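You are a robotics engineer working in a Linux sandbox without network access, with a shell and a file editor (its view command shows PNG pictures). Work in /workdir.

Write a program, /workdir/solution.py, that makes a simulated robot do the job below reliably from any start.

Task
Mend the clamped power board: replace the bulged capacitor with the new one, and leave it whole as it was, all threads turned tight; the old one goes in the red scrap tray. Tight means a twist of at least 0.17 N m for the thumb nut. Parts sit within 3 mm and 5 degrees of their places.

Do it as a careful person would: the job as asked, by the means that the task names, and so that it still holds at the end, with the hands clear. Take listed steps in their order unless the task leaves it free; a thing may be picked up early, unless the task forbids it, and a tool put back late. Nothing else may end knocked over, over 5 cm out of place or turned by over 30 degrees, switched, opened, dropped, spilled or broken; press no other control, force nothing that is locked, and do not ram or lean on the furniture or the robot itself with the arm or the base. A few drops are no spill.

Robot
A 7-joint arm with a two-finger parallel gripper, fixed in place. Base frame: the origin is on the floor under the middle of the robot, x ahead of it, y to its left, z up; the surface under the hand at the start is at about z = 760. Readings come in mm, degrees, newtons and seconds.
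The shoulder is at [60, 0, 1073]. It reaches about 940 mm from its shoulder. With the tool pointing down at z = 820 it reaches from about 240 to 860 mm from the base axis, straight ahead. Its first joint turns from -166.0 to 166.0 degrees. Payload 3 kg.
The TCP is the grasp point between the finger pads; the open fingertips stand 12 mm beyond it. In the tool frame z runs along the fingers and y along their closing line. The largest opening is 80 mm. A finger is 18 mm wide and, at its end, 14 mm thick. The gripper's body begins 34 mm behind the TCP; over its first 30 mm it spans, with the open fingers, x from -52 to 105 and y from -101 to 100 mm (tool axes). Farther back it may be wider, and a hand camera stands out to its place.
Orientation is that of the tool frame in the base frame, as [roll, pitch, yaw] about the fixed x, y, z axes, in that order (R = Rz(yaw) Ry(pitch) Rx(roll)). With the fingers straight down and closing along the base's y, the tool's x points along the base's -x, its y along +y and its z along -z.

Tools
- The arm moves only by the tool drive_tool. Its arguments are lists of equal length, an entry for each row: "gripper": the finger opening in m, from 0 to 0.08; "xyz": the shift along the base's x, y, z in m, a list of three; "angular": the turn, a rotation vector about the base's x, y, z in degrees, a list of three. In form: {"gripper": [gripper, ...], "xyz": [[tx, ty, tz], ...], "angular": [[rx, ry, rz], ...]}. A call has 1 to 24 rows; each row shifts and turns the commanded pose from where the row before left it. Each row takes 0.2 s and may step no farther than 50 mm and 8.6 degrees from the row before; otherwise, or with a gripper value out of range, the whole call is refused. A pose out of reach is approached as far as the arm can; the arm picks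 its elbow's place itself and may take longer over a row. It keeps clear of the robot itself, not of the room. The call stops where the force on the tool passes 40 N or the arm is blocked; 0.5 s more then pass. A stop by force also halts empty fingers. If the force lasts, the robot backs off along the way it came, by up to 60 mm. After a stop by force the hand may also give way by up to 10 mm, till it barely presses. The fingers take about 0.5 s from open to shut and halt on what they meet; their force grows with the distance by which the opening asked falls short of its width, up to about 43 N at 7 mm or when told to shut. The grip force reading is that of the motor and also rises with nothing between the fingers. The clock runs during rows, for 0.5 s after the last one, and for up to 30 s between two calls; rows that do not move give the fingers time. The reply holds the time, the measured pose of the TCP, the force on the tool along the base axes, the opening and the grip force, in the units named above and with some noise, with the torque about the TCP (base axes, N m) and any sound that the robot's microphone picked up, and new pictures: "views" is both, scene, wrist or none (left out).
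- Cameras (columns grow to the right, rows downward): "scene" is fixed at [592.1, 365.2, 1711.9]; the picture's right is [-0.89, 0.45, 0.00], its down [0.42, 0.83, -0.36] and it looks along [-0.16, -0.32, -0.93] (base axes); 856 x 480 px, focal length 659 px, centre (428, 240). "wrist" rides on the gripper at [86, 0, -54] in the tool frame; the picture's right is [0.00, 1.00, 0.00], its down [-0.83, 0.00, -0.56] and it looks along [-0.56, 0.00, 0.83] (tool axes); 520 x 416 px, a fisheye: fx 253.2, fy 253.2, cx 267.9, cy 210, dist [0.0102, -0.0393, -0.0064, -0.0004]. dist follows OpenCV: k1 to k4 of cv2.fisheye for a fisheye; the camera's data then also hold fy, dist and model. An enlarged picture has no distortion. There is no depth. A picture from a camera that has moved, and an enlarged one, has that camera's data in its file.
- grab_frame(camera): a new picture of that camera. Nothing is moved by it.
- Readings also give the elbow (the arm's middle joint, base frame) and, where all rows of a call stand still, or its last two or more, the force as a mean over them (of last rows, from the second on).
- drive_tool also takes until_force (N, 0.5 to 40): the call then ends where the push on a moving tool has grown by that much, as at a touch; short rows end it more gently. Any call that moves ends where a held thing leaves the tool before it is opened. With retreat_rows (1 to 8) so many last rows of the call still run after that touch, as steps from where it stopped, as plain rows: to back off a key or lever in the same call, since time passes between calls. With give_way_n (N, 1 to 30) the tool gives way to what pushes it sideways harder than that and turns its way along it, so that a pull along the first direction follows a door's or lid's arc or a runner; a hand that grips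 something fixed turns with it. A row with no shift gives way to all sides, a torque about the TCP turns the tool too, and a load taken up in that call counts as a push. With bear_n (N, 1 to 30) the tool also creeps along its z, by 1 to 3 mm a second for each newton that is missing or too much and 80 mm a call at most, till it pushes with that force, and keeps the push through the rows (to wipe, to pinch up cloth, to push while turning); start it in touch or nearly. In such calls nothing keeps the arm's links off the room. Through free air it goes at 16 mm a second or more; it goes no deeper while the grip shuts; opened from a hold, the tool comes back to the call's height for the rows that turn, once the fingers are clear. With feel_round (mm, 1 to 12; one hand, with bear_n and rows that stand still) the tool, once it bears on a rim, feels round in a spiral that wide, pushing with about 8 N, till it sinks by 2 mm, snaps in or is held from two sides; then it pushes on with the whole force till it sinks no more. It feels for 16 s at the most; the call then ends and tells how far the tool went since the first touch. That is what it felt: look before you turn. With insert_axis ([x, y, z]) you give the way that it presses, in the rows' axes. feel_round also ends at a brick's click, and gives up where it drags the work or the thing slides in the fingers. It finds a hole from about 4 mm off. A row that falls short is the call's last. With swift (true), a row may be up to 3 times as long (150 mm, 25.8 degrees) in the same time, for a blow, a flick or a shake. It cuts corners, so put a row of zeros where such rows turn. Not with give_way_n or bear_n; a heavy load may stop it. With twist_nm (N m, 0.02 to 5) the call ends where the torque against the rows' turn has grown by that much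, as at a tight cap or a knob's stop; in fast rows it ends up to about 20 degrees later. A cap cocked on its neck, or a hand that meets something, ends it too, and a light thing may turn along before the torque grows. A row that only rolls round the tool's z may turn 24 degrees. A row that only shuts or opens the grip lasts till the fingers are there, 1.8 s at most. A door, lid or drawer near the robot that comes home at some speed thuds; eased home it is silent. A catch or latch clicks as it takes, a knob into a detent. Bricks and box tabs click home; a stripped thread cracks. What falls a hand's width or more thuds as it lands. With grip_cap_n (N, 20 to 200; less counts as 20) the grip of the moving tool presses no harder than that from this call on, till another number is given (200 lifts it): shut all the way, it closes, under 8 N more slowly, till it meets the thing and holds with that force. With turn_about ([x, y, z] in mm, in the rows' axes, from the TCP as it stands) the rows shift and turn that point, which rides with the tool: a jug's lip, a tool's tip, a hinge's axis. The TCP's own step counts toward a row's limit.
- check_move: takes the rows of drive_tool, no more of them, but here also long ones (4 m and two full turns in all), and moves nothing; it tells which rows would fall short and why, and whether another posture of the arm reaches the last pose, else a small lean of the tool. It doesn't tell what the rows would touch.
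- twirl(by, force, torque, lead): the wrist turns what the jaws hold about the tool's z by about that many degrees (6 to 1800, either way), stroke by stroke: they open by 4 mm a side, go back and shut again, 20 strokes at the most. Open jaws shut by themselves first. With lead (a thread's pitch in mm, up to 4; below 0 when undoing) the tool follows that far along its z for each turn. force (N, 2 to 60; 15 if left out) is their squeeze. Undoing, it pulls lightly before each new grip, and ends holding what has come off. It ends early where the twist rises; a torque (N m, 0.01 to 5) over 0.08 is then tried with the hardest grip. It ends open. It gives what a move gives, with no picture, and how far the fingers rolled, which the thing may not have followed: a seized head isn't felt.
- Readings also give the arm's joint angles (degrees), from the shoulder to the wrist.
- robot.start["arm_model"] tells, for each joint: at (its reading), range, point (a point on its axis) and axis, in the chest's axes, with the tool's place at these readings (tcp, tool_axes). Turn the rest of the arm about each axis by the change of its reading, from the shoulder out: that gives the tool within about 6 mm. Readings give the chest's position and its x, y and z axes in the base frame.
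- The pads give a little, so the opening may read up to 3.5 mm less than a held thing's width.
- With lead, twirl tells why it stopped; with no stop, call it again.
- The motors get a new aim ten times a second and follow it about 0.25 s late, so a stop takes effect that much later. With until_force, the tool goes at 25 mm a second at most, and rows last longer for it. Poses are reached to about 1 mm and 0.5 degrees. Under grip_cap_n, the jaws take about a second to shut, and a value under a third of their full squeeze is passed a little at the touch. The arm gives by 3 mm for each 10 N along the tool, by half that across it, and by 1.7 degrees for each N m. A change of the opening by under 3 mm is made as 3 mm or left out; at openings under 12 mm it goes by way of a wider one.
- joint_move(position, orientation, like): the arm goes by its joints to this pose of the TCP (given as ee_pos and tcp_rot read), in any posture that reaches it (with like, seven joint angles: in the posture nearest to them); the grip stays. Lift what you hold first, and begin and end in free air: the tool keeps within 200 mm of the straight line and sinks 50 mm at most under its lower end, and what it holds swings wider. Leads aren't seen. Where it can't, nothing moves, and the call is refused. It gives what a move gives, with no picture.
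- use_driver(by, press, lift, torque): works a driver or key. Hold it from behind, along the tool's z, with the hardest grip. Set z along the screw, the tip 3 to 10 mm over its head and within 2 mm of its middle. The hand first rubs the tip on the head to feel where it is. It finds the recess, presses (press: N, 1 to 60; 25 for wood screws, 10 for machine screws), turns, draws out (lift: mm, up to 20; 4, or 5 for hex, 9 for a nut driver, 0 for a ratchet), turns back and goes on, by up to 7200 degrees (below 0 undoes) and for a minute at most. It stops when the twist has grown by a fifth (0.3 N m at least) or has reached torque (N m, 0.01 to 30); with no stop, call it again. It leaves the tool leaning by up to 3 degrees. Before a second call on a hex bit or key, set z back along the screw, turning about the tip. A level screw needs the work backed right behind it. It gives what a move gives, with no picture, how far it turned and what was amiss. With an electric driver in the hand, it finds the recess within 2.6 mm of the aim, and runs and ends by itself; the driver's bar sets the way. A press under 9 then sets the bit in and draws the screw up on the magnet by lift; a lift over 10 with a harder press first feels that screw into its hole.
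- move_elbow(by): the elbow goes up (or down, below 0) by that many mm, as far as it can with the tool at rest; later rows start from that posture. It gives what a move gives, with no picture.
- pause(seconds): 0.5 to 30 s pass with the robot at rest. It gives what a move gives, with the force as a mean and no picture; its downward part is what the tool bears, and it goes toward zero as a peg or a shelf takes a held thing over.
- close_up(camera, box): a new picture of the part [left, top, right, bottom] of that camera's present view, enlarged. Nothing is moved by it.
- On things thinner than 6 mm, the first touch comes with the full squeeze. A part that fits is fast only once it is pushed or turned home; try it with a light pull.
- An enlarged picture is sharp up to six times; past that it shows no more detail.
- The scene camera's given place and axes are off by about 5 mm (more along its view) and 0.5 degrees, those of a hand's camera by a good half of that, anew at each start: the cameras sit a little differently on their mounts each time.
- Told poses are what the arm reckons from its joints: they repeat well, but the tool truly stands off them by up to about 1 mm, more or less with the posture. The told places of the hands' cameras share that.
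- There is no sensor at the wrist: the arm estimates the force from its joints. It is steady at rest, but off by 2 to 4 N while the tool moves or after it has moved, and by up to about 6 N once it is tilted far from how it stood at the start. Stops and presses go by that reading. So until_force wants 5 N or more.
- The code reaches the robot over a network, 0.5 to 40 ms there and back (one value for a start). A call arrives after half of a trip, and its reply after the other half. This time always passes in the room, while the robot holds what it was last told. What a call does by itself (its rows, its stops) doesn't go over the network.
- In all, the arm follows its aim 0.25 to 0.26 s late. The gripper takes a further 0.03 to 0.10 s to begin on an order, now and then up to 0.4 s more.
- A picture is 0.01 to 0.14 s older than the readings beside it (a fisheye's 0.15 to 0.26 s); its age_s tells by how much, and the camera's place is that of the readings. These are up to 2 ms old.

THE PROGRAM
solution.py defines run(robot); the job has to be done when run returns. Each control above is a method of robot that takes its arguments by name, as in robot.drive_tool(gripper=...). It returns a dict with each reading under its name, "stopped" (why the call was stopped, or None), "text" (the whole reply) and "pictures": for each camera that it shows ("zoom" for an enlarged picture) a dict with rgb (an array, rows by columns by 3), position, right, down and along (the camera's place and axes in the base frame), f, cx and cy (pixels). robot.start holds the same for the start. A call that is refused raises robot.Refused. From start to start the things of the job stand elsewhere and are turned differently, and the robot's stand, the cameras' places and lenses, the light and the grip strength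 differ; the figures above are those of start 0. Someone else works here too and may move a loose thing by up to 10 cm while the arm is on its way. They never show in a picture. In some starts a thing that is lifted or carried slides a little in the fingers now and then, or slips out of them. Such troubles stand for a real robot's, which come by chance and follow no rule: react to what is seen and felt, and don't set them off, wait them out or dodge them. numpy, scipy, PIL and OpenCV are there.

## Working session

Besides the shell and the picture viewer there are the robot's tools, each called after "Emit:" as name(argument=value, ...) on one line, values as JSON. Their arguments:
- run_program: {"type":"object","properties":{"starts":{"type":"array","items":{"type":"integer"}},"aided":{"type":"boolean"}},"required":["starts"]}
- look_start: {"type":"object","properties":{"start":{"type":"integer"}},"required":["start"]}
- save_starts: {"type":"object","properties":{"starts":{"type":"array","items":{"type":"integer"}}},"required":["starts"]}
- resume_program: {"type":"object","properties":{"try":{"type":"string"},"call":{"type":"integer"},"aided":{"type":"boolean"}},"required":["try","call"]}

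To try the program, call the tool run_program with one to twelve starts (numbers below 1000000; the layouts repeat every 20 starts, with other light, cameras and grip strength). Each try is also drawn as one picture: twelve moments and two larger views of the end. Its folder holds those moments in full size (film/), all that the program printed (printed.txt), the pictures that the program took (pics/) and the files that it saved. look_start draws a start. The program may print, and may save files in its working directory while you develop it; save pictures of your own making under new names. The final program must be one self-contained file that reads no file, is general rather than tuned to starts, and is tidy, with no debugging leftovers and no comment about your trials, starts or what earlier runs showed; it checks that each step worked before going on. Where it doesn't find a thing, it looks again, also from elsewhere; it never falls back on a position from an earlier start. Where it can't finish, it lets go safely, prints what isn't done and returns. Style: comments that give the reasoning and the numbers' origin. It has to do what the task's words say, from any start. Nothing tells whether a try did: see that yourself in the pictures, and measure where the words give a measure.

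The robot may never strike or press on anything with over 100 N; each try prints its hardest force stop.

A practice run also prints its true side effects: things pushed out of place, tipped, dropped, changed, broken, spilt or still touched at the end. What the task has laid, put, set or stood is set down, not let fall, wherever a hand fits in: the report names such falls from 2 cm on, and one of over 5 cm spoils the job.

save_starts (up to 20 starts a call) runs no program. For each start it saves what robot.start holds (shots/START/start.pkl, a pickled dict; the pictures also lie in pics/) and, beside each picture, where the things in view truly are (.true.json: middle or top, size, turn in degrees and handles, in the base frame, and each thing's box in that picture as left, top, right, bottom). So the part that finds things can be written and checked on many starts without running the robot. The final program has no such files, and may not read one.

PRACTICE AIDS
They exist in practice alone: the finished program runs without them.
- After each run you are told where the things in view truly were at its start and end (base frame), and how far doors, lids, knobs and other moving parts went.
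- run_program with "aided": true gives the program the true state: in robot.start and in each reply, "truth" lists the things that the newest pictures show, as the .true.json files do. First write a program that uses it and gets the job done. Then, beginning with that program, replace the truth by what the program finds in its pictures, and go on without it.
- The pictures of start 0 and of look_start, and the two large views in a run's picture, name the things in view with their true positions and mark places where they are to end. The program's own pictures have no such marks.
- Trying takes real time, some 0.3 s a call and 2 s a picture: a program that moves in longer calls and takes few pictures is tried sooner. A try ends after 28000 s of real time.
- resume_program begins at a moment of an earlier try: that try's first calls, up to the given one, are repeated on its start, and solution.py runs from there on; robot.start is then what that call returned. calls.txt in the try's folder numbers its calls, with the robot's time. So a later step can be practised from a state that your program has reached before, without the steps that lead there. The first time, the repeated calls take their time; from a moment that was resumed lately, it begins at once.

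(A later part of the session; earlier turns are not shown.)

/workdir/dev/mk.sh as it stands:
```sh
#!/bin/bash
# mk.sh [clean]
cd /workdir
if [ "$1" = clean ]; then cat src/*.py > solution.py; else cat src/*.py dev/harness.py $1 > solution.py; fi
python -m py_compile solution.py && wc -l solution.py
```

Emit:
run_program(starts=[3000,3001,3002,3003,3004,3005,3006,3007,3008,3009])

```text
start 3000: the program ran to its end; ended at 1228 s after 428 calls; force stops 0; side effects: none; picture: runs/065_start3000/film.png
truly, at the start (base frame, mm): hold-down bar middle [552.0, 99.0, 830.0], turned -45.0 degrees; new capacitor middle [749.0, 28.0, 785.0], turned -72.0 degrees; thumb nut middle [485.0, 165.0, 841.0], turned -45.0 degrees; thumb nut middle [618.0, 33.0, 841.0], turned -45.0 degrees; bulged capacitor middle [552.0, 99.0, 806.0], turned -45.0 degrees; scrap top [407.0, 272.0, 764.0], turned -45.0 degrees; small drawer marked SALVAGE middle [573.0, 434.0, 967.0], slid to 0.0 (shut 0.0, open 110.0); red scrap tray middle [407.0, 272.0, 775.0], turned -45.0 degrees; small drawer marked FEET middle [652.0, 355.0, 967.0], slid to 0.0 (shut 0.0, open 110.0); small parts cabinet middle [647.0, 350.0, 884.0], turned 135.0 degrees; small drawer marked RESISTORS middle [731.0, 276.0, 967.0], slid to 0.0 (shut 0.0, open 110.0)
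truly, at the end (base frame, mm): hold-down bar middle [552.0, 99.0, 830.0], turned -45.0 degrees; new capacitor middle [552.0, 99.0, 806.0], turned -45.0 degrees; thumb nut middle [485.0, 165.0, 841.0], turned 111.0 degrees; thumb nut middle [618.0, 33.0, 841.0], turned -53.0 degrees; bulged capacitor middle [391.0, 259.0, 776.0], turned -45.0 degrees; scrap top [407.0, 272.0, 764.0], turned -45.0 degrees; red scrap tray middle [407.0, 272.0, 775.0], turned -45.0 degrees; small drawer marked SALVAGE middle [573.0, 434.0, 967.0], slid to 0.0 (shut 0.0, open 110.0); small drawer marked FEET middle [652.0, 355.0, 967.0], slid to 0.0 (shut 0.0, open 110.0); small parts cabinet middle [647.0, 350.0, 884.0], turned 135.0 degrees; small drawer marked RESISTORS middle [731.0, 276.0, 967.0], slid to 0.0 (shut 0.0, open 110.0)
truly, parts that move: small drawer marked SALVAGE slides from 0 (shut) to 110 (open) mm: 0 at the start, 0 to 0 on the way, 0 at the end; small drawer marked FEET slides from 0 (shut) to 110 (open) mm: 0 at the start, 0 to 0 on the way, 0 at the end; small drawer marked RESISTORS slides from 0 (shut) to 110 (open) mm: 0 at the start, 0 to 0 on the way, 0 at the end
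The board is mended.

start 3001: the program ran to its end; ended at 1225 s after 438 calls; force stops 2, the hardest at 40 N; side effects: none; picture: runs/065_start3001/film.png
truly, at the start (base frame, mm): hold-down bar middle [220.0, 410.0, 830.0], turned 0.0 degrees; new capacitor middle [476.0, 485.0, 785.0], turned 16.0 degrees; thumb nut middle [126.0, 410.0, 841.0], turned 0.0 degrees; thumb nut middle [314.0, 410.0, 841.0], turned 0.0 degrees; bulged capacitor middle [220.0, 410.0, 806.0], turned 0.0 degrees; scrap top [-5.0, 430.0, 764.0], turned 0.0 degrees; red scrap tray middle [-5.0, 430.0, 775.0], turned 0.0 degrees; small parts cabinet middle [110.0, 655.0, 884.0], turned 180.0 degrees
truly, at the end (base frame, mm): hold-down bar middle [220.0, 410.0, 830.0], turned 0.0 degrees; new capacitor middle [220.0, 410.0, 806.0], turned 0.0 degrees; thumb nut middle [126.0, 410.0, 841.0], turned 155.0 degrees; thumb nut middle [314.0, 410.0, 841.0], turned -119.0 degrees; bulged capacitor middle [-5.0, 401.0, 776.0], turned 0.0 degrees; scrap top [-5.0, 430.0, 764.0], turned 0.0 degrees; red scrap tray middle [-5.0, 430.0, 775.0], turned 0.0 degrees; small parts cabinet middle [110.0, 655.0, 884.0], turned 180.0 degrees
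The board is mended.

start 3002: the program ran to its end; ended at 1213 s after 440 calls; force stops 0; side effects: none; picture: runs/065_start3002/film.png
truly, at the start (base frame, mm): hold-down bar middle [587.0, 205.0, 830.0], turned -45.0 degrees; new capacitor middle [781.0, 34.0, 785.0], turned -30.0 degrees; thumb nut middle [520.0, 272.0, 841.0], turned -45.0 degrees; thumb nut middle [653.0, 139.0, 841.0], turned -45.0 degrees; bulged capacitor middle [587.0, 205.0, 806.0], turned -45.0 degrees; scrap top [442.0, 378.0, 764.0], turned -45.0 degrees; small drawer marked SALVAGE middle [608.0, 540.0, 967.0], slid to 0.0 (shut 0.0, open 110.0); small drawer marked FEET middle [687.0, 461.0, 967.0], slid to 0.0 (shut 0.0, open 110.0); red scrap tray middle [442.0, 378.0, 775.0], turned -45.0 degrees; small drawer marked RESISTORS middle [767.0, 382.0, 967.0], slid to 0.0 (shut 0.0, open 110.0); small parts cabinet middle [682.0, 456.0, 884.0], turned 135.0 degrees
truly, at the end (base frame, mm): hold-down bar middle [588.0, 205.0, 830.0], turned -45.0 degrees; new capacitor middle [587.0, 205.0, 806.0], turned -45.0 degrees; thumb nut middle [520.0, 272.0, 841.0], turned 66.0 degrees; thumb nut middle [653.0, 139.0, 841.0], turned 167.0 degrees; bulged capacitor middle [429.0, 363.0, 776.0], turned -45.0 degrees; scrap top [442.0, 379.0, 764.0], turned -45.0 degrees; red scrap tray middle [442.0, 379.0, 775.0], turned -45.0 degrees; small drawer marked SALVAGE middle [608.0, 540.0, 967.0], slid to 0.0 (shut 0.0, open 110.0); small drawer marked FEET middle [687.0, 461.0, 967.0], slid to 0.0 (shut 0.0, open 110.0); small parts cabinet middle [682.0, 456.0, 884.0], turned 135.0 degrees; small drawer marked RESISTORS middle [767.0, 382.0, 967.0],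 slid to 0.0 (shut 0.0, open 110.0)
truly, parts that move: small drawer marked SALVAGE slides from 0 (shut) to 110 (open) mm: 0 at the start, 0 to 0 on the way, 0 at the end; small drawer marked FEET slides from 0 (shut) to 110 (open) mm: 0 at the start, 0 to 0 on the way, 0 at the end; small drawer marked RESISTORS slides from 0 (shut) to 110 (open) mm: 0 at the start, 0 to 0 on the way, 0 at the end
The board is mended.

start 3003: the program ran to its end; ended at 1338 s after 494 calls; force stops 0; side effects: none; picture: runs/065_start3003/film.png
truly, at the start (base frame, mm): hold-down bar middle [481.0, 311.0, 830.0], turned -45.0 degrees; new capacitor middle [668.0, 221.0, 785.0], turned -57.0 degrees; thumb nut middle [414.0, 378.0, 841.0], turned -45.0 degrees; thumb nut middle [547.0, 245.0, 841.0], turned -45.0 degrees; bulged capacitor middle [481.0, 311.0, 806.0], turned -45.0 degrees; scrap top [336.0, 484.0, 764.0], turned -45.0 degrees
truly, at the end (base frame, mm): hold-down bar middle [481.0, 311.0, 830.0], turned -45.0 degrees; new capacitor middle [481.0, 311.0, 806.0], turned -45.0 degrees; thumb nut middle [414.0, 378.0, 841.0], turned 120.0 degrees; thumb nut middle [547.0, 245.0, 841.0], turned -135.0 degrees; bulged capacitor middle [316.0, 463.0, 776.0], turned -45.0 degrees; scrap top [336.0, 484.0, 764.0], turned -45.0 degrees; red scrap tray middle [336.0, 484.0, 775.0], turned -45.0 degrees; small drawer marked SALVAGE middle [502.0, 646.0, 967.0], slid to 0.0 (shut 0.0, open 110.0); small drawer marked FEET middle [581.0, 567.0, 967.0], slid to 0.0 (shut 0.0, open 110.0); small parts cabinet middle [576.0, 562.0, 884.0], turned 135.0 degrees
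truly, parts that move: small drawer marked FEET slides from 0 (shut) to 110 (open) mm: 0 at the start, 0 to 0 on the way, 0 at the end; small drawer marked SALVAGE slides from 0 (shut) to 110 (open) mm: 0 at the start, 0 to 0 on the way, 0 at the end
Trying again: the bar slipped out of the fingers.
The board is mended.

start 3004: the program ran to its end; ended at 1207 s after 424 calls; force stops 0; side effects: none; picture: runs/065_start3004/film.png
truly, at the start (base frame, mm): hold-down bar middle [410.0, -170.0, 830.0], turned -90.0 degrees; new capacitor middle [428.0, -414.0, 785.0], turned -68.0 degrees; thumb nut middle [410.0, -76.0, 841.0], turned -90.0 degrees; thumb nut middle [410.0, -264.0, 841.0], turned -90.0 degrees; bulged capacitor middle [410.0, -170.0, 806.0], turned -90.0 degrees; scrap top [430.0, 55.0, 764.0], turned -90.0 degrees; capacitor holder middle [428.0, -414.0, 768.0], turned -68.0 degrees
truly, at the end (base frame, mm): hold-down bar middle [411.0, -170.0, 830.0], turned -90.0 degrees; new capacitor middle [410.0, -170.0, 806.0], turned -90.0 degrees; thumb nut middle [410.0, -76.0, 841.0], turned -113.0 degrees; thumb nut middle [410.0, -264.0, 841.0], turned -39.0 degrees; bulged capacitor middle [409.0, 53.0, 776.0], turned -90.0 degrees; scrap top [430.0, 55.0, 764.0], turned -90.0 degrees; red scrap tray middle [430.0, 55.0, 775.0], turned -90.0 degrees; small parts cabinet middle [655.0, -60.0, 884.0], turned 90.0 degrees
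The board is mended.

start 3005: the program ran to its end; ended at 1661 s after 493 calls; force stops 0; side effects: none; picture: runs/065_start3005/film.png
truly, at the start (base frame, mm): hold-down bar middle [481.0, 240.0, 830.0], turned -45.0 degrees; new capacitor middle [631.0, 102.0, 785.0], turned -50.0 degrees; thumb nut middle [414.0, 307.0, 841.0], turned -45.0 degrees; thumb nut middle [547.0, 174.0, 841.0], turned -45.0 degrees; bulged capacitor middle [481.0, 240.0, 806.0], turned -45.0 degrees; scrap top [336.0, 414.0, 764.0], turned -45.0 degrees; red scrap tray middle [336.0, 414.0, 775.0], turned -45.0 degrees; small drawer marked SALVAGE middle [502.0, 576.0, 967.0], slid to 0.0 (shut 0.0, open 110.0); small drawer marked FEET middle [581.0, 496.0, 967.0], slid to 0.0 (shut 0.0, open 110.0); small parts cabinet middle [576.0, 491.0, 884.0], turned 135.0 degrees
truly, at the end (base frame, mm): hold-down bar middle [481.0, 241.0, 830.0], turned -45.0 degrees; new capacitor middle [481.0, 240.0, 806.0], turned -45.0 degrees; thumb nut middle [414.0, 307.0, 841.0], turned 84.0 degrees; thumb nut middle [547.0, 174.0, 841.0], turned 25.0 degrees; bulged capacitor middle [335.0, 395.0, 776.0], turned -15.0 degrees; scrap top [336.0, 414.0, 764.0], turned -45.0 degrees; small drawer marked SALVAGE middle [502.0, 576.0, 967.0], slid to 0.0 (shut 0.0, open 110.0); red scrap tray middle [336.0, 414.0, 775.0], turned -45.0 degrees; small drawer marked FEET middle [581.0, 496.0, 967.0], slid to 0.0 (shut 0.0, open 110.0); small parts cabinet middle [576.0, 491.0, 884.0], turned 135.0 degrees
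truly, parts that move: small drawer marked SALVAGE slides from 0 (shut) to 110 (open) mm: 0 at the start, 0 to 0 on the way, 0 at the end; small drawer marked FEET slides from 0 (shut) to 110 (open) mm: 0 at the start, 0 to 0 on the way, 0 at the end
Trying again: the nut doesn't come off.
Trying again: the bar slipped out of the fingers.
The board is mended.

start 3006: the program ran to its end; ended at 1470 s after 549 calls; force stops 0; side effects: none; picture: runs/065_start3006/film.png
truly, at the start (base frame, mm): hold-down bar middle [410.0, 240.0, 830.0], turned -45.0 degrees; new capacitor middle [559.0, 41.0, 785.0], turned -41.0 degrees; thumb nut middle [344.0, 307.0, 841.0], turned -45.0 degrees; thumb nut middle [477.0, 174.0, 841.0], turned -45.0 degrees; bulged capacitor middle [410.0, 240.0, 806.0], turned -45.0 degrees; scrap top [265.0, 414.0, 764.0], turned -45.0 degrees; red scrap tray middle [265.0, 414.0, 775.0], turned -45.0 degrees; small drawer marked FEET middle [511.0, 497.0, 967.0], slid to 0.0 (shut 0.0, open 110.0); small parts cabinet middle [506.0, 491.0, 884.0], turned 135.0 degrees
truly, at the end (base frame, mm): hold-down bar middle [410.0, 240.0, 830.0], turned -45.0 degrees; new capacitor middle [410.0, 240.0, 806.0], turned -45.0 degrees; thumb nut middle [344.0, 307.0, 841.0], turned 114.0 degrees; thumb nut middle [477.0, 174.0, 841.0], turned -158.0 degrees; bulged capacitor middle [251.0, 395.0, 776.0], turned -45.0 degrees; scrap top [265.0, 414.0, 764.0], turned -45.0 degrees; red scrap tray middle [265.0, 414.0, 775.0], turned -45.0 degrees; small drawer marked FEET middle [511.0, 497.0, 967.0], slid to 0.0 (shut 0.0, open 110.0); small parts cabinet middle [506.0, 491.0, 884.0], turned 135.0 degrees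; small drawer marked RESISTORS middle [590.0, 417.0, 967.0], slid to 0.0 (shut 0.0, open 110.0)
truly, parts that move: small drawer marked FEET slides from 0 (shut) to 110 (open) mm: 0 at the start, 0 to 0 on the way, 0 at the end; small drawer marked RESISTORS slides from 0 (shut) to 110 (open) mm: 0 at the start, 0 to 0 on the way, 0 at the end
Trying again: the new capacitor slipped out of the fingers.
The board is mended.

start 3007: the program ran to its end; ended at 1400 s after 541 calls; force stops 0; side effects: none; picture: runs/065_start3007/film.png
truly, at the start (base frame, mm): hold-down bar middle [516.0, 276.0, 830.0], turned -45.0 degrees; new capacitor middle [686.0, 142.0, 785.0], turned -38.0 degrees; thumb nut middle [450.0, 342.0, 841.0], turned -45.0 degrees; thumb nut middle [583.0, 209.0, 841.0], turned -45.0 degrees; bulged capacitor middle [516.0, 276.0, 806.0], turned -45.0 degrees; scrap top [371.0, 449.0, 764.0], turned -45.0 degrees; red scrap tray middle [371.0, 449.0, 775.0], turned -45.0 degrees; small parts cabinet middle [612.0, 527.0, 884.0], turned 135.0 degrees
truly, at the end (base frame, mm): hold-down bar middle [516.0, 276.0, 830.0], turned -45.0 degrees; new capacitor middle [516.0, 276.0, 806.0], turned -45.0 degrees; thumb nut middle [450.0, 342.0, 841.0], turned 30.0 degrees; thumb nut middle [583.0, 209.0, 841.0], turned -26.0 degrees; bulged capacitor middle [360.0, 435.0, 776.0], turned -45.0 degrees; scrap top [371.0, 449.0, 764.0], turned -45.0 degrees; red scrap tray middle [371.0, 449.0, 775.0], turned -45.0 degrees; small parts cabinet middle [612.0, 527.0, 884.0], turned 135.0 degrees
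Trying again: the new capacitor slipped out of the fingers.
Trying again: the new capacitor isn't where it was a moment ago.
The board is mended.

start 3008: the program ran to its end; ended at 1249 s after 436 calls; force stops 0; side effects: none; picture: runs/065_start3008/film.png
truly, at the start (base frame, mm): hold-down bar middle [510.0, -170.0, 830.0], turned -90.0 degrees; new capacitor middle [438.0, -371.0, 785.0], turned -83.0 degrees; thumb nut middle [510.0, -76.0, 841.0], turned -90.0 degrees; thumb nut middle [510.0, -264.0, 841.0], turned -90.0 degrees; bulged capacitor middle [510.0, -170.0, 806.0], turned -90.0 degrees; scrap top [530.0, 55.0, 764.0], turned -90.0 degrees; capacitor holder middle [438.0, -371.0, 768.0], turned -83.0 degrees
truly, at the end (base frame, mm): hold-down bar middle [511.0, -170.0, 830.0], turned -90.0 degrees; new capacitor middle [510.0, -170.0, 806.0], turned -90.0 degrees; thumb nut middle [510.0, -76.0, 841.0], turned 66.0 degrees; thumb nut middle [510.0, -264.0, 841.0], turned 139.0 degrees; bulged capacitor middle [508.0, 57.0, 776.0], turned -90.0 degrees; scrap top [530.0, 55.0, 764.0], turned -90.0 degrees; red scrap tray middle [530.0, 55.0, 775.0], turned -90.0 degrees; small parts cabinet middle [755.0, -60.0, 884.0], turned 90.0 degrees
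The board is mended.

start 3009: the program ran to its end; ended at 1357 s after 493 calls; force stops 0; side effects: none; picture: runs/065_start3009/film.png
truly, at the start (base frame, mm): hold-down bar middle [552.0, 170.0, 830.0], turned -45.0 degrees; new capacitor middle [757.0, 26.0, 785.0], turned -67.0 degrees; thumb nut middle [485.0, 236.0, 841.0], turned -45.0 degrees; thumb nut middle [618.0, 103.0, 841.0], turned -45.0 degrees; bulged capacitor middle [552.0, 170.0, 806.0], turned -45.0 degrees; scrap top [407.0, 343.0, 764.0], turned -45.0 degrees; red scrap tray middle [407.0, 343.0, 775.0], turned -45.0 degrees; small drawer marked FEET middle [652.0, 426.0, 967.0], slid to 0.0 (shut 0.0, open 110.0); small drawer marked SALVAGE middle [573.0, 505.0, 967.0], slid to 0.0 (shut 0.0, open 110.0); small drawer marked RESISTORS middle [731.0, 347.0, 967.0], slid to 0.0 (shut 0.0, open 110.0); small parts cabinet middle [647.0, 421.0, 884.0], turned 135.0 degrees
truly, at the end (base frame, mm): hold-down bar middle [552.0, 170.0, 830.0], turned -45.0 degrees; new capacitor middle [552.0, 170.0, 806.0], turned -45.0 degrees; thumb nut middle [485.0, 236.0, 841.0], turned 66.0 degrees; thumb nut middle [618.0, 103.0, 841.0], turned 9.0 degrees; bulged capacitor middle [394.0, 326.0, 776.0], turned -45.0 degrees; scrap top [407.0, 343.0, 764.0], turned -45.0 degrees; red scrap tray middle [407.0, 343.0, 775.0], turned -45.0 degrees; small drawer marked SALVAGE middle [573.0, 505.0, 967.0], slid to 0.0 (shut 0.0, open 110.0); small drawer marked FEET middle [652.0, 426.0, 967.0], slid to 0.0 (shut 0.0, open 110.0); small parts cabinet middle [647.0, 421.0, 884.0], turned 135.0 degrees; small drawer marked RESISTORS middle [731.0, 347.0, 967.0], slid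 to 0.0 (shut 0.0, open 110.0)
truly, parts that move: small drawer marked FEET slides from 0 (shut) to 110 (open) mm: 0 at the start, 0 to 0 on the way, 0 at the end; small drawer marked SALVAGE slides from 0 (shut) to 110 (open) mm: 0 at the start, 0 to 0 on the way, 0 at the end; small drawer marked RESISTORS slides from 0 (shut) to 110 (open) mm: 0 at the start, 0 to 0 on the way, 0 at the end
Trying again: the bar slipped out of the fingers.
Trying again: the bar slipped out of the fingers.
Trying again: the bar slipped out of the fingers.
The board is mended.
```

```bash
cd /workdir; ls runs/065_start3005 | head; grep -n "twirl" runs/065_start3005/calls.txt | cut -c1-220 | head -40; echo; grep -n -i "force\b\|stopp" runs/065_start3001/calls.txt | grep -v until_force | cut -c1-250 | head -20
```

```text
calls.txt
film
film.png
pics
printed.txt
solution.py
61:61 127.2 s twirl
65:65 202.0 s twirl
69:69 256.1 s twirl
75:75 332.4 s twirl
79:79 400.0 s twirl
83:83 466.6 s twirl
89:89 511.6 s twirl
93:93 579.8 s twirl
105:105 624.9 s twirl
111:111 638.3 s twirl
139:139 742.6 s twirl
144:144 818.1 s twirl
148:148 851.4 s twirl
395:395 1281.6 s twirl
399:399 1343.8 s twirl
403:403 1389.3 s twirl
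409:409 1405.7 s twirl
458:458 1519.0 s twirl
464:464 1583.9 s twirl
470:470 1625.6 s twirl
475:475 1640.5 s twirl
```

View /workdir/runs/065_start3005/film.png

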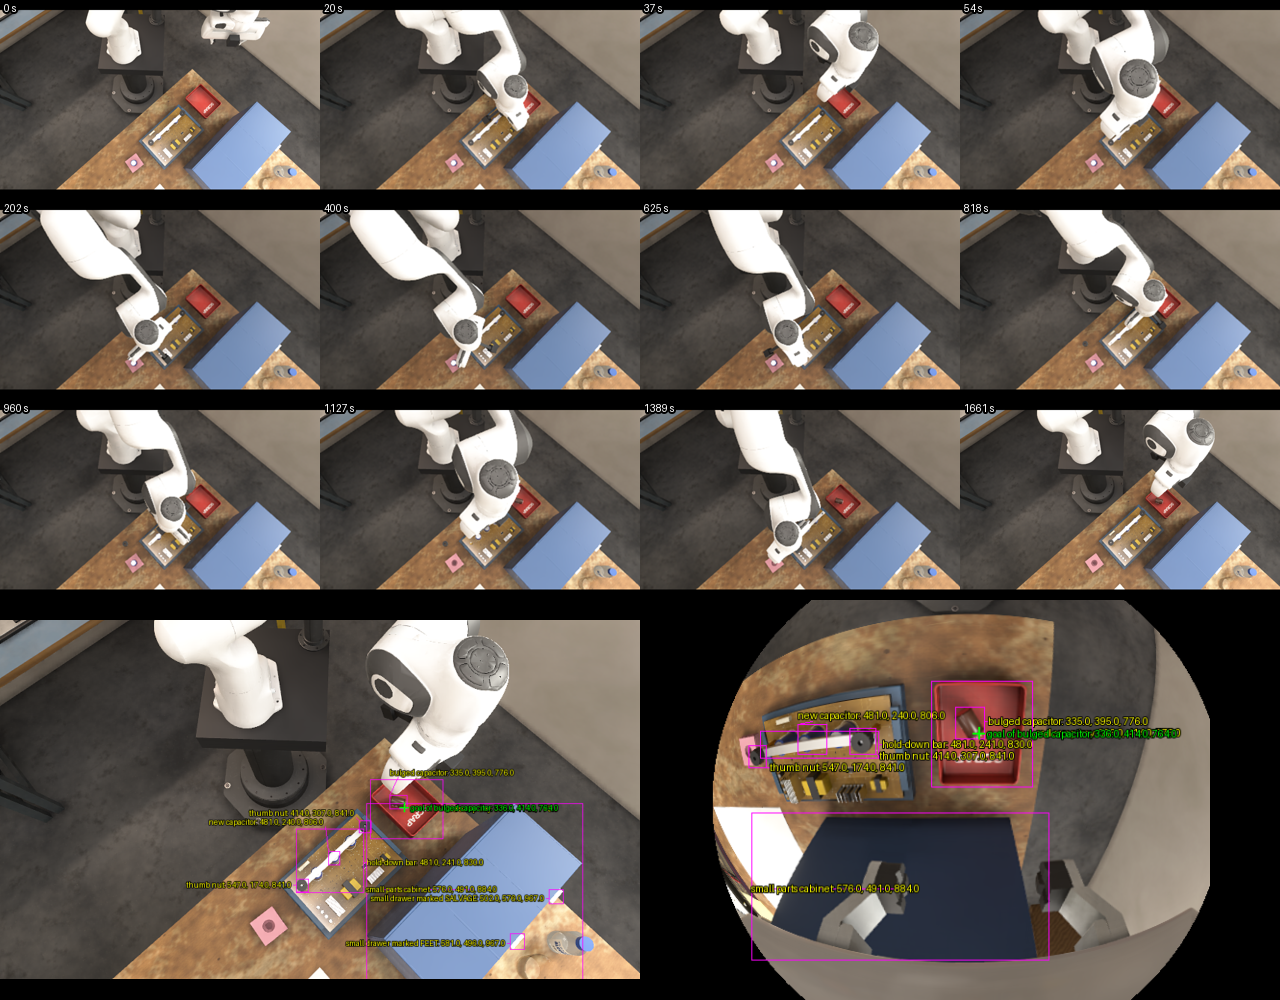

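```bash
cd /workdir; dev/mk.sh
```

```text
1864 solution.py
```

Emit:
run_program(starts=[3005,3001], aided=true)

```text
start 3005: the program ran to its end; ended at 1350 s after 524 calls; force stops 0; side effects: none; picture: runs/066_start3005/film.png
truly, at the start (base frame, mm): hold-down bar middle [481.0, 240.0, 830.0], turned -45.0 degrees; new capacitor middle [631.0, 102.0, 785.0], turned -50.0 degrees; thumb nut middle [414.0, 307.0, 841.0], turned -45.0 degrees; thumb nut middle [547.0, 174.0, 841.0], turned -45.0 degrees; bulged capacitor middle [481.0, 240.0, 806.0], turned -45.0 degrees; scrap top [336.0, 414.0, 764.0], turned -45.0 degrees; red scrap tray middle [336.0, 414.0, 775.0], turned -45.0 degrees; small drawer marked SALVAGE middle [502.0, 576.0, 967.0], slid to 0.0 (shut 0.0, open 110.0); small drawer marked FEET middle [581.0, 496.0, 967.0], slid to 0.0 (shut 0.0, open 110.0); small parts cabinet middle [576.0, 491.0, 884.0], turned 135.0 degrees
truly, at the end (base frame, mm): hold-down bar middle [481.0, 241.0, 830.0], turned -45.0 degrees; new capacitor middle [481.0, 241.0, 806.0], turned -45.0 degrees; thumb nut middle [414.0, 307.0, 841.0], turned 152.0 degrees; thumb nut middle [547.0, 174.0, 841.0], turned -125.0 degrees; bulged capacitor middle [321.0, 401.0, 776.0], turned -45.0 degrees; scrap top [336.0, 414.0, 764.0], turned -45.0 degrees; red scrap tray middle [336.0, 414.0, 775.0], turned -45.0 degrees; small drawer marked SALVAGE middle [502.0, 576.0, 967.0], slid to 0.0 (shut 0.0, open 110.0); small drawer marked FEET middle [581.0, 496.0, 967.0], slid to 0.0 (shut 0.0, open 110.0); small parts cabinet middle [576.0, 491.0, 884.0], turned 135.0 degrees
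truly, parts that move: small drawer marked SALVAGE slides from 0 (shut) to 110 (open) mm: 0 at the start, 0 to 0 on the way, 0 at the end; small drawer marked FEET slides from 0 (shut) to 110 (open) mm: 0 at the start, 0 to 0 on the way, 0 at the end
Trying again: the thumb nut slipped out of the fingers.
While standing clear: the arm was stopped (stopped in row 1: the held thing left the tool; the commanded pose is now the measured one).
The board is mended.

start 3001: the program ran to its end; ended at 1193 s after 432 calls; force stops 1, the hardest at 40 N; side effects: none; picture: runs/066_start3001/film.png
truly, at the start (base frame, mm): hold-down bar middle [220.0, 410.0, 830.0], turned 0.0 degrees; new capacitor middle [476.0, 485.0, 785.0], turned 16.0 degrees; thumb nut middle [126.0, 410.0, 841.0], turned 0.0 degrees; thumb nut middle [314.0, 410.0, 841.0], turned 0.0 degrees; bulged capacitor middle [220.0, 410.0, 806.0], turned 0.0 degrees; scrap top [-5.0, 430.0, 764.0], turned 0.0 degrees; red scrap tray middle [-5.0, 430.0, 775.0], turned 0.0 degrees; small parts cabinet middle [110.0, 655.0, 884.0], turned 180.0 degrees
truly, at the end (base frame, mm): hold-down bar middle [220.0, 410.0, 830.0], turned 0.0 degrees; new capacitor middle [220.0, 410.0, 806.0], turned 0.0 degrees; thumb nut middle [126.0, 410.0, 841.0], turned 162.0 degrees; thumb nut middle [314.0, 410.0, 841.0], turned -102.0 degrees; bulged capacitor middle [-3.0, 410.0, 776.0], turned 0.0 degrees; scrap top [-5.0, 430.0, 764.0], turned 0.0 degrees; red scrap tray middle [-5.0, 430.0, 775.0], turned 0.0 degrees; small parts cabinet middle [110.0, 655.0, 884.0], turned 180.0 degrees
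The board is mended.
```

```bash
cd /workdir; cp dev/sol_065.py solution.py; for r in 066_start3005 066_start3001; do echo $r; grep "twirl\|TROUBLE\|FIT  nut_shape.*" runs/$r/log.txt | grep -A1 "twirl" | cut -c1-290 | sed 's/{.hole.*//' | head -40; done
```

```text
066_start3005
61 t126 twirl<turn_nut<unscrew<take_off (93.8 -0.9 91.7|90.3 r-0.2 p0.1) F [0.0, 1.5, -1.2] w 37.3 0.1 q7 [-23.3, 22.4, 40.9, 132.8, -27.8, 33.0, -186.0] E-71 g258 {'fingers rolled': -900.0} 
      FIT  nut_shape [63] (94.3 0.5 90.6|-90.0 r0.0 p0.0) d [0.14 0.06 0.02] hand [ 1.42 -0.42 -1.03] 0.88 {'foot': 0.92, 'hole': 1.0, 'rim': 0.85, 'side': 0.58}
67 t203 twirl<turn_nut<unscrew<take_off (93.6 -1.2 93.9|90.3 r-0.7 p0.1) F [0.2, 0.9, 0.0] w 37.3 0.1 q7 [-25.8, 22.9, 43.4, 132.8, -30.1, 33.6, -184.3] E-75 g259 {'fingers rolled': -900.0} 
      FIT  nut_shape [69] (94.3 0.5 93.1|-90.0 r0.0 p0.0) d [-0.08 -0.1  -0.  ] hand [ 1.8  -0.62 -0.74] 0.86 {'foot': 0.96, 'hole': 1.0, 'rim': 0.81, 'side': 0.5}
73 t239 twirl<turn_nut<unscrew<take_off (93.3 -0.5 98.9|110.2 r-0.2 p0.2) F [0.1, -0.5, -0.7] w 23.4 22.3 q7 [-30.6, 24.1, 48.3, 132.5, -32.4, 35.3, -202.7] E-86 g260 {'fingers rolled': -380.0} it has come off its thread and is still held
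      FIT  nut_shape [90] (179.8 -89.9 14.2|45.1 r-0.0 p-0.3) d [1.04 0.11 1.35] hand [ -0.8   -0.08 -98.96] 0.94 {'foot': 1.0, 'hole': 1.0, 'rim': 0.87, 'side': 1.0}
102 t345 twirl<turn_nut<unscrew<take_off (-94.0 -0.8 90.3|90.0 r0.4 p0.2) F [0.8, -0.1, -0.2] w 37.4 0.0 q7 [-13.8, 18.4, 50.8, 142.1, -29.1, 29.5, -163.5] E-72 g254 {'fingers rolled': -900.0} 
      FIT  nut_shape [104] (-93.8 0.7 90.8|-90.0 r0.0 p0.0) d [0.22 0.43 0.4 ] hand [ 1.51 -0.21  0.55] 0.92 {'foot': 0.96, 'hole': 1.0, 'rim': 0.94, 'side': 0.5}
108 t422 twirl<turn_nut<unscrew<take_off (-94.4 -0.7 93.9|91.1 r-1.1 p0.6) F [0.5, 1.3, 0.6] w 37.3 0.0 q7 [-14.2, 17.9, 51.8, 141.8, -30.6, 31.0, -162.9] E-72 g253 {'fingers rolled': -900.0} 
      FIT  nut_shape [110] (-93.9 0.7 93.4|-90.0 r0.0 p0.0) d [0.19 0.03 0.1 ] hand [ 1.4  -0.51 -0.45] 0.93 {'foot': 1.0, 'hole': 1.0, 'rim': 0.92, 'side': 0.67}
114 t458 twirl<turn_nut<unscrew<take_off (-94.0 -1.2 98.8|141.3 r0.0 p-0.2) F [0.1, 1.0, -0.8] w 23.4 21.9 q7 [-31.1, 28.1, 67.3, 140.6, -45.9, 37.0, -203.3] E-128 g250 {'fingers rolled': -410.0} it has come off its thread and is still held
      FIT  nut_shape [132] (0.4 -95.0 14.2|-90.2 r0.0 p0.2) d [0.64 0.27 1.53] hand [ -1.3    0.46 -98.27] 0.93 {'foot': 1.0, 'hole': 1.0, 'rim': 0.92, 'side': 0.67}
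--
337 t824 twirl<turn_nut<screw_on (93.6 -0.8 91.8|-90.3 r0.5 p-0.9) F [2.0, -0.4, 0.8] w 34.9 0.0 q7 [23.9, 16.7, -4.0, 133.6, 0.6, 30.3, -25.1] E+6 g247 {'fingers rolled': 900.0} 
      FIT  nut_shape [339] (94.1 -0.8 91.8|-90.0 r0.0 p0.0) d [0.15 0.08 0.01] hand [-0.04  0.45  0.03] 0.98 {'foot': 1.0, 'hole': 1.0, 'rim': 0.98, 'side': 0.92}
343 t890 twirl<turn_nut<screw_on (93.8 -0.8 90.1|-90.9 r-0.3 p-0.3) F [0.7, 1.7, -1.7] w 34.7 0.0 q7 [24.9, 16.9, -5.0, 133.7, 3.2, 29.9, -26.8] E+7 g247 {'fingers rolled': 900.0} 
      FIT  nut_shape [345] (94.1 -0.7 89.5|-90.0 r0.0 p0.0) d [-0.22 -0.28  0.2 ] hand [-0.14  0.33 -0.56] 0.98 {'foot': 1.0, 'hole': 1.0, 'rim': 0.98, 'side': 0.92}
348 t929 twirl<turn_nut<screw_on (94.0 -0.4 89.0|-101.2 r-0.0 p0.6) F [-0.2, 1.1, 0.6] w 34.7 0.0 q7 [26.2, 17.0, -6.2, 134.3, 4.0, 28.3, -17.0] E+9 g249 {'fingers rolled': 344.0} the twist at the wrist rose to the torque asked for
      FIT  nut_shape [350] (94.2 -0.6 88.3|-90.0 r0.0 p0.0) d [ 0.15  0.16 -0.2 ] hand [ 0.08  0.19 -0.62] 0.99 {'foot': 1.0, 'hole': 1.0, 'rim': 1.0, 'side': 0.92}
352 t942 twirl<turn_nut<screw_on (94.1 -0.1 89.0|-102.0 r-0.0 p-0.1) F [0.8, 1.7, -0.9] w 34.7 0.1 q7 [26.1, 17.1, -6.1, 133.8, 3.6, 29.3, -15.9] E+9 g247 {'fingers rolled': 1.0} the twist at the wrist rose to the torque asked for
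      FIT  nut_shape [354] (94.0 -0.7 88.3|-90.0 r0.0 p0.0) d [ 0.11  0.05 -0.05] hand [ 0.55  0.08 -0.77] 0.97 {'foot': 1.0, 'hole': 1.0, 'rim': 0.96, 'side': 0.83}
--
492 t1212 twirl<turn_nut<screw_on (-94.0 -0.9 92.2|-60.3 r-0.9 p0.7) F [-0.4, 0.6, -0.6] w 34.7 0.1 q7 [17.7, 11.4, 21.8, 143.5, -7.0, 26.0, -29.4] E-22 g259 {'fingers rolled': 900.0} 
      FIT  nut_shape [494] (-93.9 -0.6 91.9|-90.0 r0.0 p0.0) d [ 0.16  0.42 -0.34] hand [-0.2   0.25 -0.24] 0.90 {'foot': 0.92, 'hole': 1.0, 'rim': 1.0, 'side': 0.17}
496 t1274 twirl<turn_nut<screw_on (-94.2 -1.0 90.8|-60.8 r-0.8 p0.0) F [-0.5, 2.6, 0.2] w 34.7 0.0 q7 [16.6, 11.9, 22.8, 143.2, -8.7, 26.6, -27.4] E-25 g257 {'fingers rolled': 900.0} 
      FIT  nut_shape [498] (-93.6 -0.5 89.3|-90.0 r0.0 p0.0) d [ 0.12  0.09 -0.07] hand [-0.1   0.78 -1.4 ] 0.93 {'foot': 1.0, 'hole': 1.0, 'rim': 1.0, 'side': 0.25}
501 t1315 twirl<turn_nut<screw_on (-94.2 -0.9 88.4|-48.8 r-0.0 p-0.4) F [-0.4, 0.8, -0.5] w 34.9 0.1 q7 [15.5, 12.4, 23.8, 143.1, -11.9, 26.3, -36.6] E-26 g256 {'fingers rolled': 379.0} the twist at the wrist rose to the torque asked for
      FIT  nut_shape [503] (-93.6 -0.4 88.4|-90.0 r0.0 p0.0) d [ 0.06 -0.28  0.15] hand [0.01 0.73 0.09] 0.96 {'foot': 0.96, 'hole': 1.0, 'rim': 1.0, 'side': 0.67}
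506 t1330 twirl<turn_nut<screw_on (-95.1 0.3 88.7|-50.6 r0.1 p0.0) F [-0.4, 0.1, 0.8] w 34.9 0.1 q7 [15.7, 12.4, 23.7, 143.2, -11.5, 25.8, -35.0] E-26 g257 {'fingers rolled': 1.0} the twist at the wrist rose to the torque asked for
      FIT  nut_shape [508] (-93.6 -0.5 88.5|-90.0 r0.0 p0.0) d [-0.02  0.05  0.03] hand [ 1.6   0.72 -0.19] 0.96 {'foot': 0.96, 'hole': 1.0, 'rim': 0.98, 'side': 0.75}
066_start3001
60 t123 twirl<turn_nut<unscrew<take_off (93.9 1.3 90.2|90.2 r-0.1 p0.3) F [0.2, 0.0, -1.9] w 37.3 0.0 q7 [-2.6, 24.6, 56.9, 138.5, -39.1, 34.0, -184.4] E-102 g255 {'fingers rolled': -900.0} 
      FIT  nut_shape [62] (94.1 0.4 90.6|-90.0 r0.0 p0.0) d [-0.07  0.12  0.16] hand [-0.92 -0.14  0.41] 0.78 {'foot': 0.92, 'hole': 1.0, 'rim': 0.56, 'side': 0.92}
64 t198 twirl<turn_nut<unscrew<take_off (94.0 1.5 94.0|90.3 r0.1 p-0.1) F [-1.5, 0.8, -0.9] w 36.3 0.0 q7 [-8.3, 28.0, 62.3, 138.1, -44.1, 36.5, -181.3] E-122 g258 {'fingers rolled': -900.0} 
      FIT  nut_shape [66] (94.0 0.5 93.0|-90.0 r0.0 p0.0) d [-0.07 -0.16 -0.11] hand [-1.    0.01 -1.  ] 0.78 {'foot': 0.88, 'hole': 1.0, 'rim': 0.56, 'side': 0.92}
68 t232 twirl<turn_nut<unscrew<take_off (94.1 1.0 100.2|110.5 r0.0 p-0.3) F [1.0, 0.8, -2.2] w 23.2 23.5 q7 [-13.3, 31.5, 67.4, 137.7, -48.5, 39.8, -198.8] E-141 g261 {'fingers rolled': -380.0} it has come off its thread and is still held
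      FIT  nut_shape [85] (200.0 -10.3 14.0|45.0 r0.1 p-0.3) d [-0.13 -0.84  0.29] hand [  2.15  -1.16 -98.61] 0.93 {'foot': 1.0, 'hole': 1.0, 'rim': 0.85, 'side': 1.0}
97 t338 twirl<turn_nut<unscrew<take_off (-94.1 1.9 91.6|90.2 r0.5 p-0.1) F [-1.3, 0.0, -0.4] w 37.3 0.0 q7 [27.1, 6.9, 50.9, 153.2, -12.6, 22.9, -180.5] E-30 g256 {'fingers rolled': -900.0} 
      FIT  nut_shape [99] (-93.7 0.6 90.8|-90.0 r0.0 p0.0) d [0.01 0.26 0.22] hand [-1.27 -0.3  -0.71] 0.93 {'foot': 1.0, 'hole': 1.0, 'rim': 0.92, 'side': 0.58}
101 t411 twirl<turn_nut<unscrew<take_off (-93.9 0.6 94.3|91.1 r0.1 p-0.4) F [0.2, 1.7, -0.9] w 36.3 0.2 q7 [5.8, 12.3, 69.7, 152.7, -27.7, 25.1, -170.5] E-63 g257 {'fingers rolled': -900.0} 
      FIT  nut_shape [103] (-93.8 0.7 93.3|-90.0 r0.0 p0.0) d [ 0.09 -0.04  0.07] hand [ 0.1  -0.03 -0.94] 0.95 {'foot': 1.0, 'hole': 1.0, 'rim': 0.98, 'side': 0.58}
105 t444 twirl<turn_nut<unscrew<take_off (-94.2 0.9 100.2|131.4 r-0.1 p0.1) F [-0.9, 1.5, -2.3] w 23.2 23.8 q7 [-7.0, 27.5, 80.1, 150.0, -50.7, 36.1, -194.9] E-141 g250 {'fingers rolled': -400.0} it has come off its thread and is still held
      FIT  nut_shape [124] (-1.1 -95.5 15.2|-89.8 r0.1 p0.4) d [ 0.27  0.26 -0.26] hand [  2.35  -0.19 -97.15] 0.93 {'foot': 1.0, 'hole': 1.0, 'rim': 0.92, 'side': 0.58}
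--
325 t813 twirl<turn_nut<screw_on (93.9 0.7 93.1|-90.7 r0.4 p0.2) F [0.3, 1.2, -1.0] w 35.9 0.0 q7 [35.4, 12.9, 21.3, 141.2, -10.8, 26.9, -23.4] E-24 g251 {'fingers rolled': 900.0} 
      FIT  nut_shape [327] (94.2 -0.3 91.8|-90.0 r0.0 p0.0) d [-0.1  -0.02  0.05] hand [ 1.04  0.24 -1.33] 0.97 {'foot': 1.0, 'hole': 1.0, 'rim': 1.0, 'side': 0.75}
331 t878 twirl<turn_nut<screw_on (94.0 1.4 90.2|-90.8 r0.2 p0.8) F [-1.1, 1.0, 0.3] w 34.7 0.1 q7 [28.6, 14.1, 27.5, 141.2, -14.1, 26.2, -21.0] E-33 g253 {'fingers rolled': 900.0} 
      FIT  nut_shape [333] (93.9 -0.4 89.0|-90.0 r0.0 p0.0) d [-0.13  0.23 -0.23] hand [ 1.86 -0.1  -1.14] 0.96 {'foot': 0.96, 'hole': 1.0, 'rim': 0.98, 'side': 0.75}
337 t919 twirl<turn_nut<screw_on (94.3 0.1 88.7|-80.5 r0.1 p-0.3) F [0.9, 0.6, -0.7] w 35.0 0.0 q7 [26.1, 14.8, 30.0, 140.6, -16.5, 27.7, -29.5] E-38 g251 {'fingers rolled': 386.0} the twist at the wrist rose to the torque asked for
      FIT  nut_shape [339] (94.2 -0.6 88.1|-90.0 r0.0 p0.0) d [ 0.06 -0.09  0.18] hand [ 0.69 -0.31 -0.56] 0.97 {'foot': 1.0, 'hole': 1.0, 'rim': 0.98, 'side': 0.75}
343 t935 twirl<turn_nut<screw_on (94.2 0.2 88.7|-80.2 r-0.2 p0.3) F [-0.5, 1.1, -1.8] w 34.7 0.0 q7 [25.5, 14.8, 30.4, 140.8, -15.8, 27.1, -30.5] E-39 g252 {'fingers rolled': 1.0} the twist at the wrist rose to the torque asked for
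      FIT  nut_shape [345] (94.0 -0.6 88.0|-90.0 r0.0 p0.0) d [ 0.06  0.38 -0.12] hand [ 0.75 -0.34 -0.68] 0.97 {'foot': 1.0, 'hole': 1.0, 'rim': 0.96, 'side': 0.83}
--
402 t1062 twirl<turn_nut<screw_on (-94.1 1.0 91.8|-90.2 r-0.4 p0.4) F [0.2, 0.3, -0.2] w 37.3 0.2 q7 [46.1, 4.8, 33.2, 153.7, -5.7, 22.0, -5.2] E-15 g257 {'fingers rolled': 900.0} 
      FIT  nut_shape [404] (-94.0 -0.5 91.8|-90.0 r0.0 p0.0) d [-0.05  0.08 -0.09] hand [ 1.48 -0.07  0.02] 0.93 {'foot': 0.92, 'hole': 1.0, 'rim': 1.0, 'side': 0.5}
406 t1098 twirl<turn_nut<screw_on (-93.6 1.0 90.4|-10.3 r-0.3 p-0.3) F [0.8, 2.2, -3.3] w 23.7 5.7 q7 [33.2, 6.3, 45.3, 153.2, -12.3, 23.1, -80.0] E-24 g255 {'fingers rolled': 460.0} the force on the tool passed its limit at 40 N (the readings are from after the stop); the commanded pose i
      FIT  nut_shape [408] (-93.1 -0.2 90.5|-90.0 r0.0 p0.0) d [-0.08  0.02 -0.02] hand [ 0.66 -1.09  0.11] 0.95 {'foot': 0.96, 'hole': 1.0, 'rim': 0.98, 'side': 0.67}
410 t1159 twirl<turn_nut<screw_on (-94.0 0.8 89.1|-83.7 r-0.2 p0.3) F [-0.2, 1.1, -1.5] w 36.8 0.0 q7 [38.8, 5.9, 39.9, 153.7, -9.4, 21.8, -8.9] E-21 g258 {'fingers rolled': 815.0} the twist at the wrist rose to the torque asked for
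      FIT  nut_shape [412] (-94.1 -0.6 88.3|-90.0 r0.0 p0.0) d [0.01 0.08 0.06] hand [ 1.32 -0.27 -0.78] 0.95 {'foot': 1.0, 'hole': 1.0, 'rim': 1.0, 'side': 0.5}
414 t1173 twirl<turn_nut<screw_on (-93.8 -0.3 89.2|-85.3 r-0.2 p-0.1) F [0.0, 0.9, -1.6] w 34.7 0.0 q7 [39.0, 5.8, 39.8, 153.6, -9.5, 22.4, -7.2] E-21 g257 {'fingers rolled': 2.0} the twist at the wrist rose to the torque asked for
      FIT  nut_shape [416] (-93.8 -0.4 88.2|-90.0 r0.0 p0.0) d [-0.07  0.15 -0.08] hand [ 0.09 -0.02 -0.97] 0.96 {'foot': 1.0, 'hole': 1.0, 'rim': 1.0, 'side': 0.58}
```

```bash
cd /workdir; cat > solution.py <<'EOF'
def run(robot):
    s = robot.start
    print(s['text'][:900])
    import numpy as np
    r = robot.grab_frame(camera='wrist')
    print([ (t['name'], t.get('centre'), t.get('tilt')) for t in r.get('truth', []) if 'nut' in t['name']])
EOF
sed -n 58,115p runs/065_start3005/calls.txt | tr '\n' ';'
```

```text
58 60.2 s drive_tool;59 61.6 s drive_tool;60 62.9 s drive_tool;61 127.2 s twirl;62 128.1 s drive_tool;63 128.1 s close_up;64 129.6 s drive_tool;65 202.0 s twirl;66 202.9 s drive_tool;67 202.9 s close_up;68 204.4 s drive_tool;69 256.1 s twirl;70 257.0 s drive_tool;71 257.0 s close_up;72 258.7 s drive_tool;73 260.0 s drive_tool;74 261.3 s drive_tool;75 332.4 s twirl;76 333.4 s drive_tool;77 333.4 s close_up;78 335.3 s drive_tool;79 400.0 s twirl;80 400.9 s drive_tool;81 400.9 s close_up;82 402.4 s drive_tool;83 466.6 s twirl;84 467.5 s drive_tool;85 467.5 s close_up;86 469.0 s drive_tool;87 470.3 s drive_tool;88 471.6 s drive_tool;89 511.6 s twirl;90 512.5 s drive_tool;91 512.5 s close_up;92 514.1 s drive_tool;93 579.8 s twirl;94 580.7 s drive_tool;95 580.7 s close_up;96 583.6 s drive_tool;97 588.6 s joint_move;98 588.8 s check_move;99 590.7 s drive_tool;100 591.6 s drive_tool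;101 591.6 s close_up;102 592.0 s check_move;103 593.3 s drive_tool;104 594.7 s drive_tool;105 624.9 s twirl;106 625.8 s drive_tool;107 625.8 s close_up;108 627.3 s drive_tool;109 628.6 s drive_tool;110 629.9 s drive_tool;111 638.3 s twirl;112 639.2 s drive_tool;113 641.3 s drive_tool;114 645.4 s move_elbow;115 646.2 s move_elbow;
```

Emit:
resume_program(try="065_start3005", call=69, aided=true)

```text
start 3005: the program ran to its end; ended at 256 s after 1 calls; force stops 0; side effects: none; picture: runs/067_start3005/film.png
truly, at the start (base frame, mm): hold-down bar middle [481.0, 240.0, 830.0], turned -45.0 degrees; new capacitor middle [631.0, 102.0, 785.0], turned -50.0 degrees; thumb nut middle [414.0, 307.0, 841.0], turned -45.0 degrees; thumb nut middle [547.0, 174.0, 841.0], turned -45.0 degrees; bulged capacitor middle [481.0, 240.0, 806.0], turned -45.0 degrees; scrap top [336.0, 414.0, 764.0], turned -45.0 degrees; red scrap tray middle [336.0, 414.0, 775.0], turned -45.0 degrees; small drawer marked SALVAGE middle [502.0, 576.0, 967.0], slid to 0.0 (shut 0.0, open 110.0); small drawer marked FEET middle [581.0, 496.0, 967.0], slid to 0.0 (shut 0.0, open 110.0); small parts cabinet middle [576.0, 491.0, 884.0], turned 135.0 degrees
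truly, at the end (base frame, mm): hold-down bar middle [481.0, 240.0, 830.0], turned -45.0 degrees; new capacitor middle [631.0, 102.0, 785.0], turned -50.0 degrees; thumb nut middle [414.0, 307.0, 841.0], turned -45.0 degrees; thumb nut middle [547.0, 174.0, 847.0], turned -42.0 degrees; bulged capacitor middle [481.0, 240.0, 806.0], turned -45.0 degrees; scrap top [336.0, 414.0, 764.0], turned -45.0 degrees; capacitor holder middle [631.0, 102.0, 768.0], turned -50.0 degrees; small parts cabinet middle [576.0, 491.0, 884.0], turned 135.0 degrees; red scrap tray middle [336.0, 414.0, 775.0], turned -45.0 degrees; small drawer marked FEET middle [581.0, 496.0, 967.0], slid to 0.0 (shut 0.0, open 110.0); small drawer marked SALVAGE middle [502.0, 576.0, 967.0], slid to 0.0 (shut 0.0, open 110.0)
truly, parts that move: small drawer marked SALVAGE slides from 0 (shut) to 110 (open) mm: 0 at the start, 0 to 0 on the way, 0 at the end; small drawer marked FEET slides from 0 (shut) to 110 (open) mm: 0 at the start, 0 to 0 on the way, 0 at the end
time: 256.1
ee_pos: [547.6, 173.7, 854.7]
tcp_rot: [179.9, -0.5, -59.2]
wrist_force: [-0.9, -0.2, -0.5]
mean force: [-0.89, -0.18, -0.47]
torque: [0.03, -0.29, -0.07]
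width: 37.0
gripper_force: 0.1
joint angles: [-7.5, 18.1, 25.9, 133.6, -16.2, 31.0, -89.5]
elbow: [231.9, 14.0, 1350.0]
chest position: [0.2, 0.1, 1073.0]
chest axes: [[1.0, 0.0, 0.0], [0.0, 1.0, 0.0], [0.0, 0.0, 1.0]]
fingers rolled: -431.0
strokes: 5
stopped: the twist at the wrist rose to the torque asked for
[('thumb nut', [414.0, 307.0, 841.0], 0), ('thumb nut', [547.0, 174.0, 847.0], 0)]
```

Emit:
resume_program(try="065_start3005", call=75, aided=true)

```text
start 3005: the program ran to its end; ended at 307 s after 1 calls; force stops 0; side effects: none; picture: runs/068_start3005/film.png
truly, at the start (base frame, mm): hold-down bar middle [481.0, 240.0, 830.0], turned -45.0 degrees; new capacitor middle [631.0, 102.0, 785.0], turned -50.0 degrees; thumb nut middle [414.0, 307.0, 841.0], turned -45.0 degrees; thumb nut middle [547.0, 174.0, 841.0], turned -45.0 degrees; bulged capacitor middle [481.0, 240.0, 806.0], turned -45.0 degrees; scrap top [336.0, 414.0, 764.0], turned -45.0 degrees; red scrap tray middle [336.0, 414.0, 775.0], turned -45.0 degrees; small drawer marked SALVAGE middle [502.0, 576.0, 967.0], slid to 0.0 (shut 0.0, open 110.0); small drawer marked FEET middle [581.0, 496.0, 967.0], slid to 0.0 (shut 0.0, open 110.0); small parts cabinet middle [576.0, 491.0, 884.0], turned 135.0 degrees
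truly, at the end (base frame, mm): hold-down bar middle [481.0, 240.0, 830.0], turned -45.0 degrees; new capacitor middle [631.0, 102.0, 785.0], turned -50.0 degrees; thumb nut middle [414.0, 307.0, 841.0], turned -45.0 degrees; thumb nut middle [547.0, 174.0, 847.0], turned -23.0 degrees; bulged capacitor middle [481.0, 240.0, 806.0], turned -45.0 degrees; scrap top [336.0, 414.0, 764.0], turned -45.0 degrees; capacitor holder middle [631.0, 102.0, 768.0], turned -50.0 degrees; small parts cabinet middle [576.0, 491.0, 884.0], turned 135.0 degrees; red scrap tray middle [336.0, 414.0, 775.0], turned -45.0 degrees; small drawer marked FEET middle [581.0, 496.0, 967.0], slid to 0.0 (shut 0.0, open 110.0); small drawer marked SALVAGE middle [502.0, 576.0, 967.0], slid to 0.0 (shut 0.0, open 110.0)
truly, parts that move: small drawer marked SALVAGE slides from 0 (shut) to 110 (open) mm: 0 at the start, 0 to 0 on the way, 0 at the end; small drawer marked FEET slides from 0 (shut) to 110 (open) mm: 0 at the start, 0 to 0 on the way, 0 at the end
time: 306.9
ee_pos: [547.2, 173.5, 862.6]
tcp_rot: [-179.9, -0.3, 64.5]
wrist_force: [-0.7, 0.6, -0.8]
mean force: [-0.71, 0.6, -0.77]
torque: [-0.11, -0.16, -0.09]
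width: 37.0
gripper_force: 0.1
joint angles: [-32.3, 23.9, 49.8, 132.7, -31.6, 35.4, -202.9]
elbow: [242.9, -41.0, 1340.0]
chest position: [0.2, 0.1, 1073.0]
chest axes: [[1.0, 0.0, 0.0], [0.0, 1.0, 0.0], [0.0, 0.0, 1.0]]
fingers rolled: -720.0
strokes: 5
[('thumb nut', [414.0, 307.0, 841.0], 0), ('thumb nut', [547.0, 174.0, 847.0], 0)]
```

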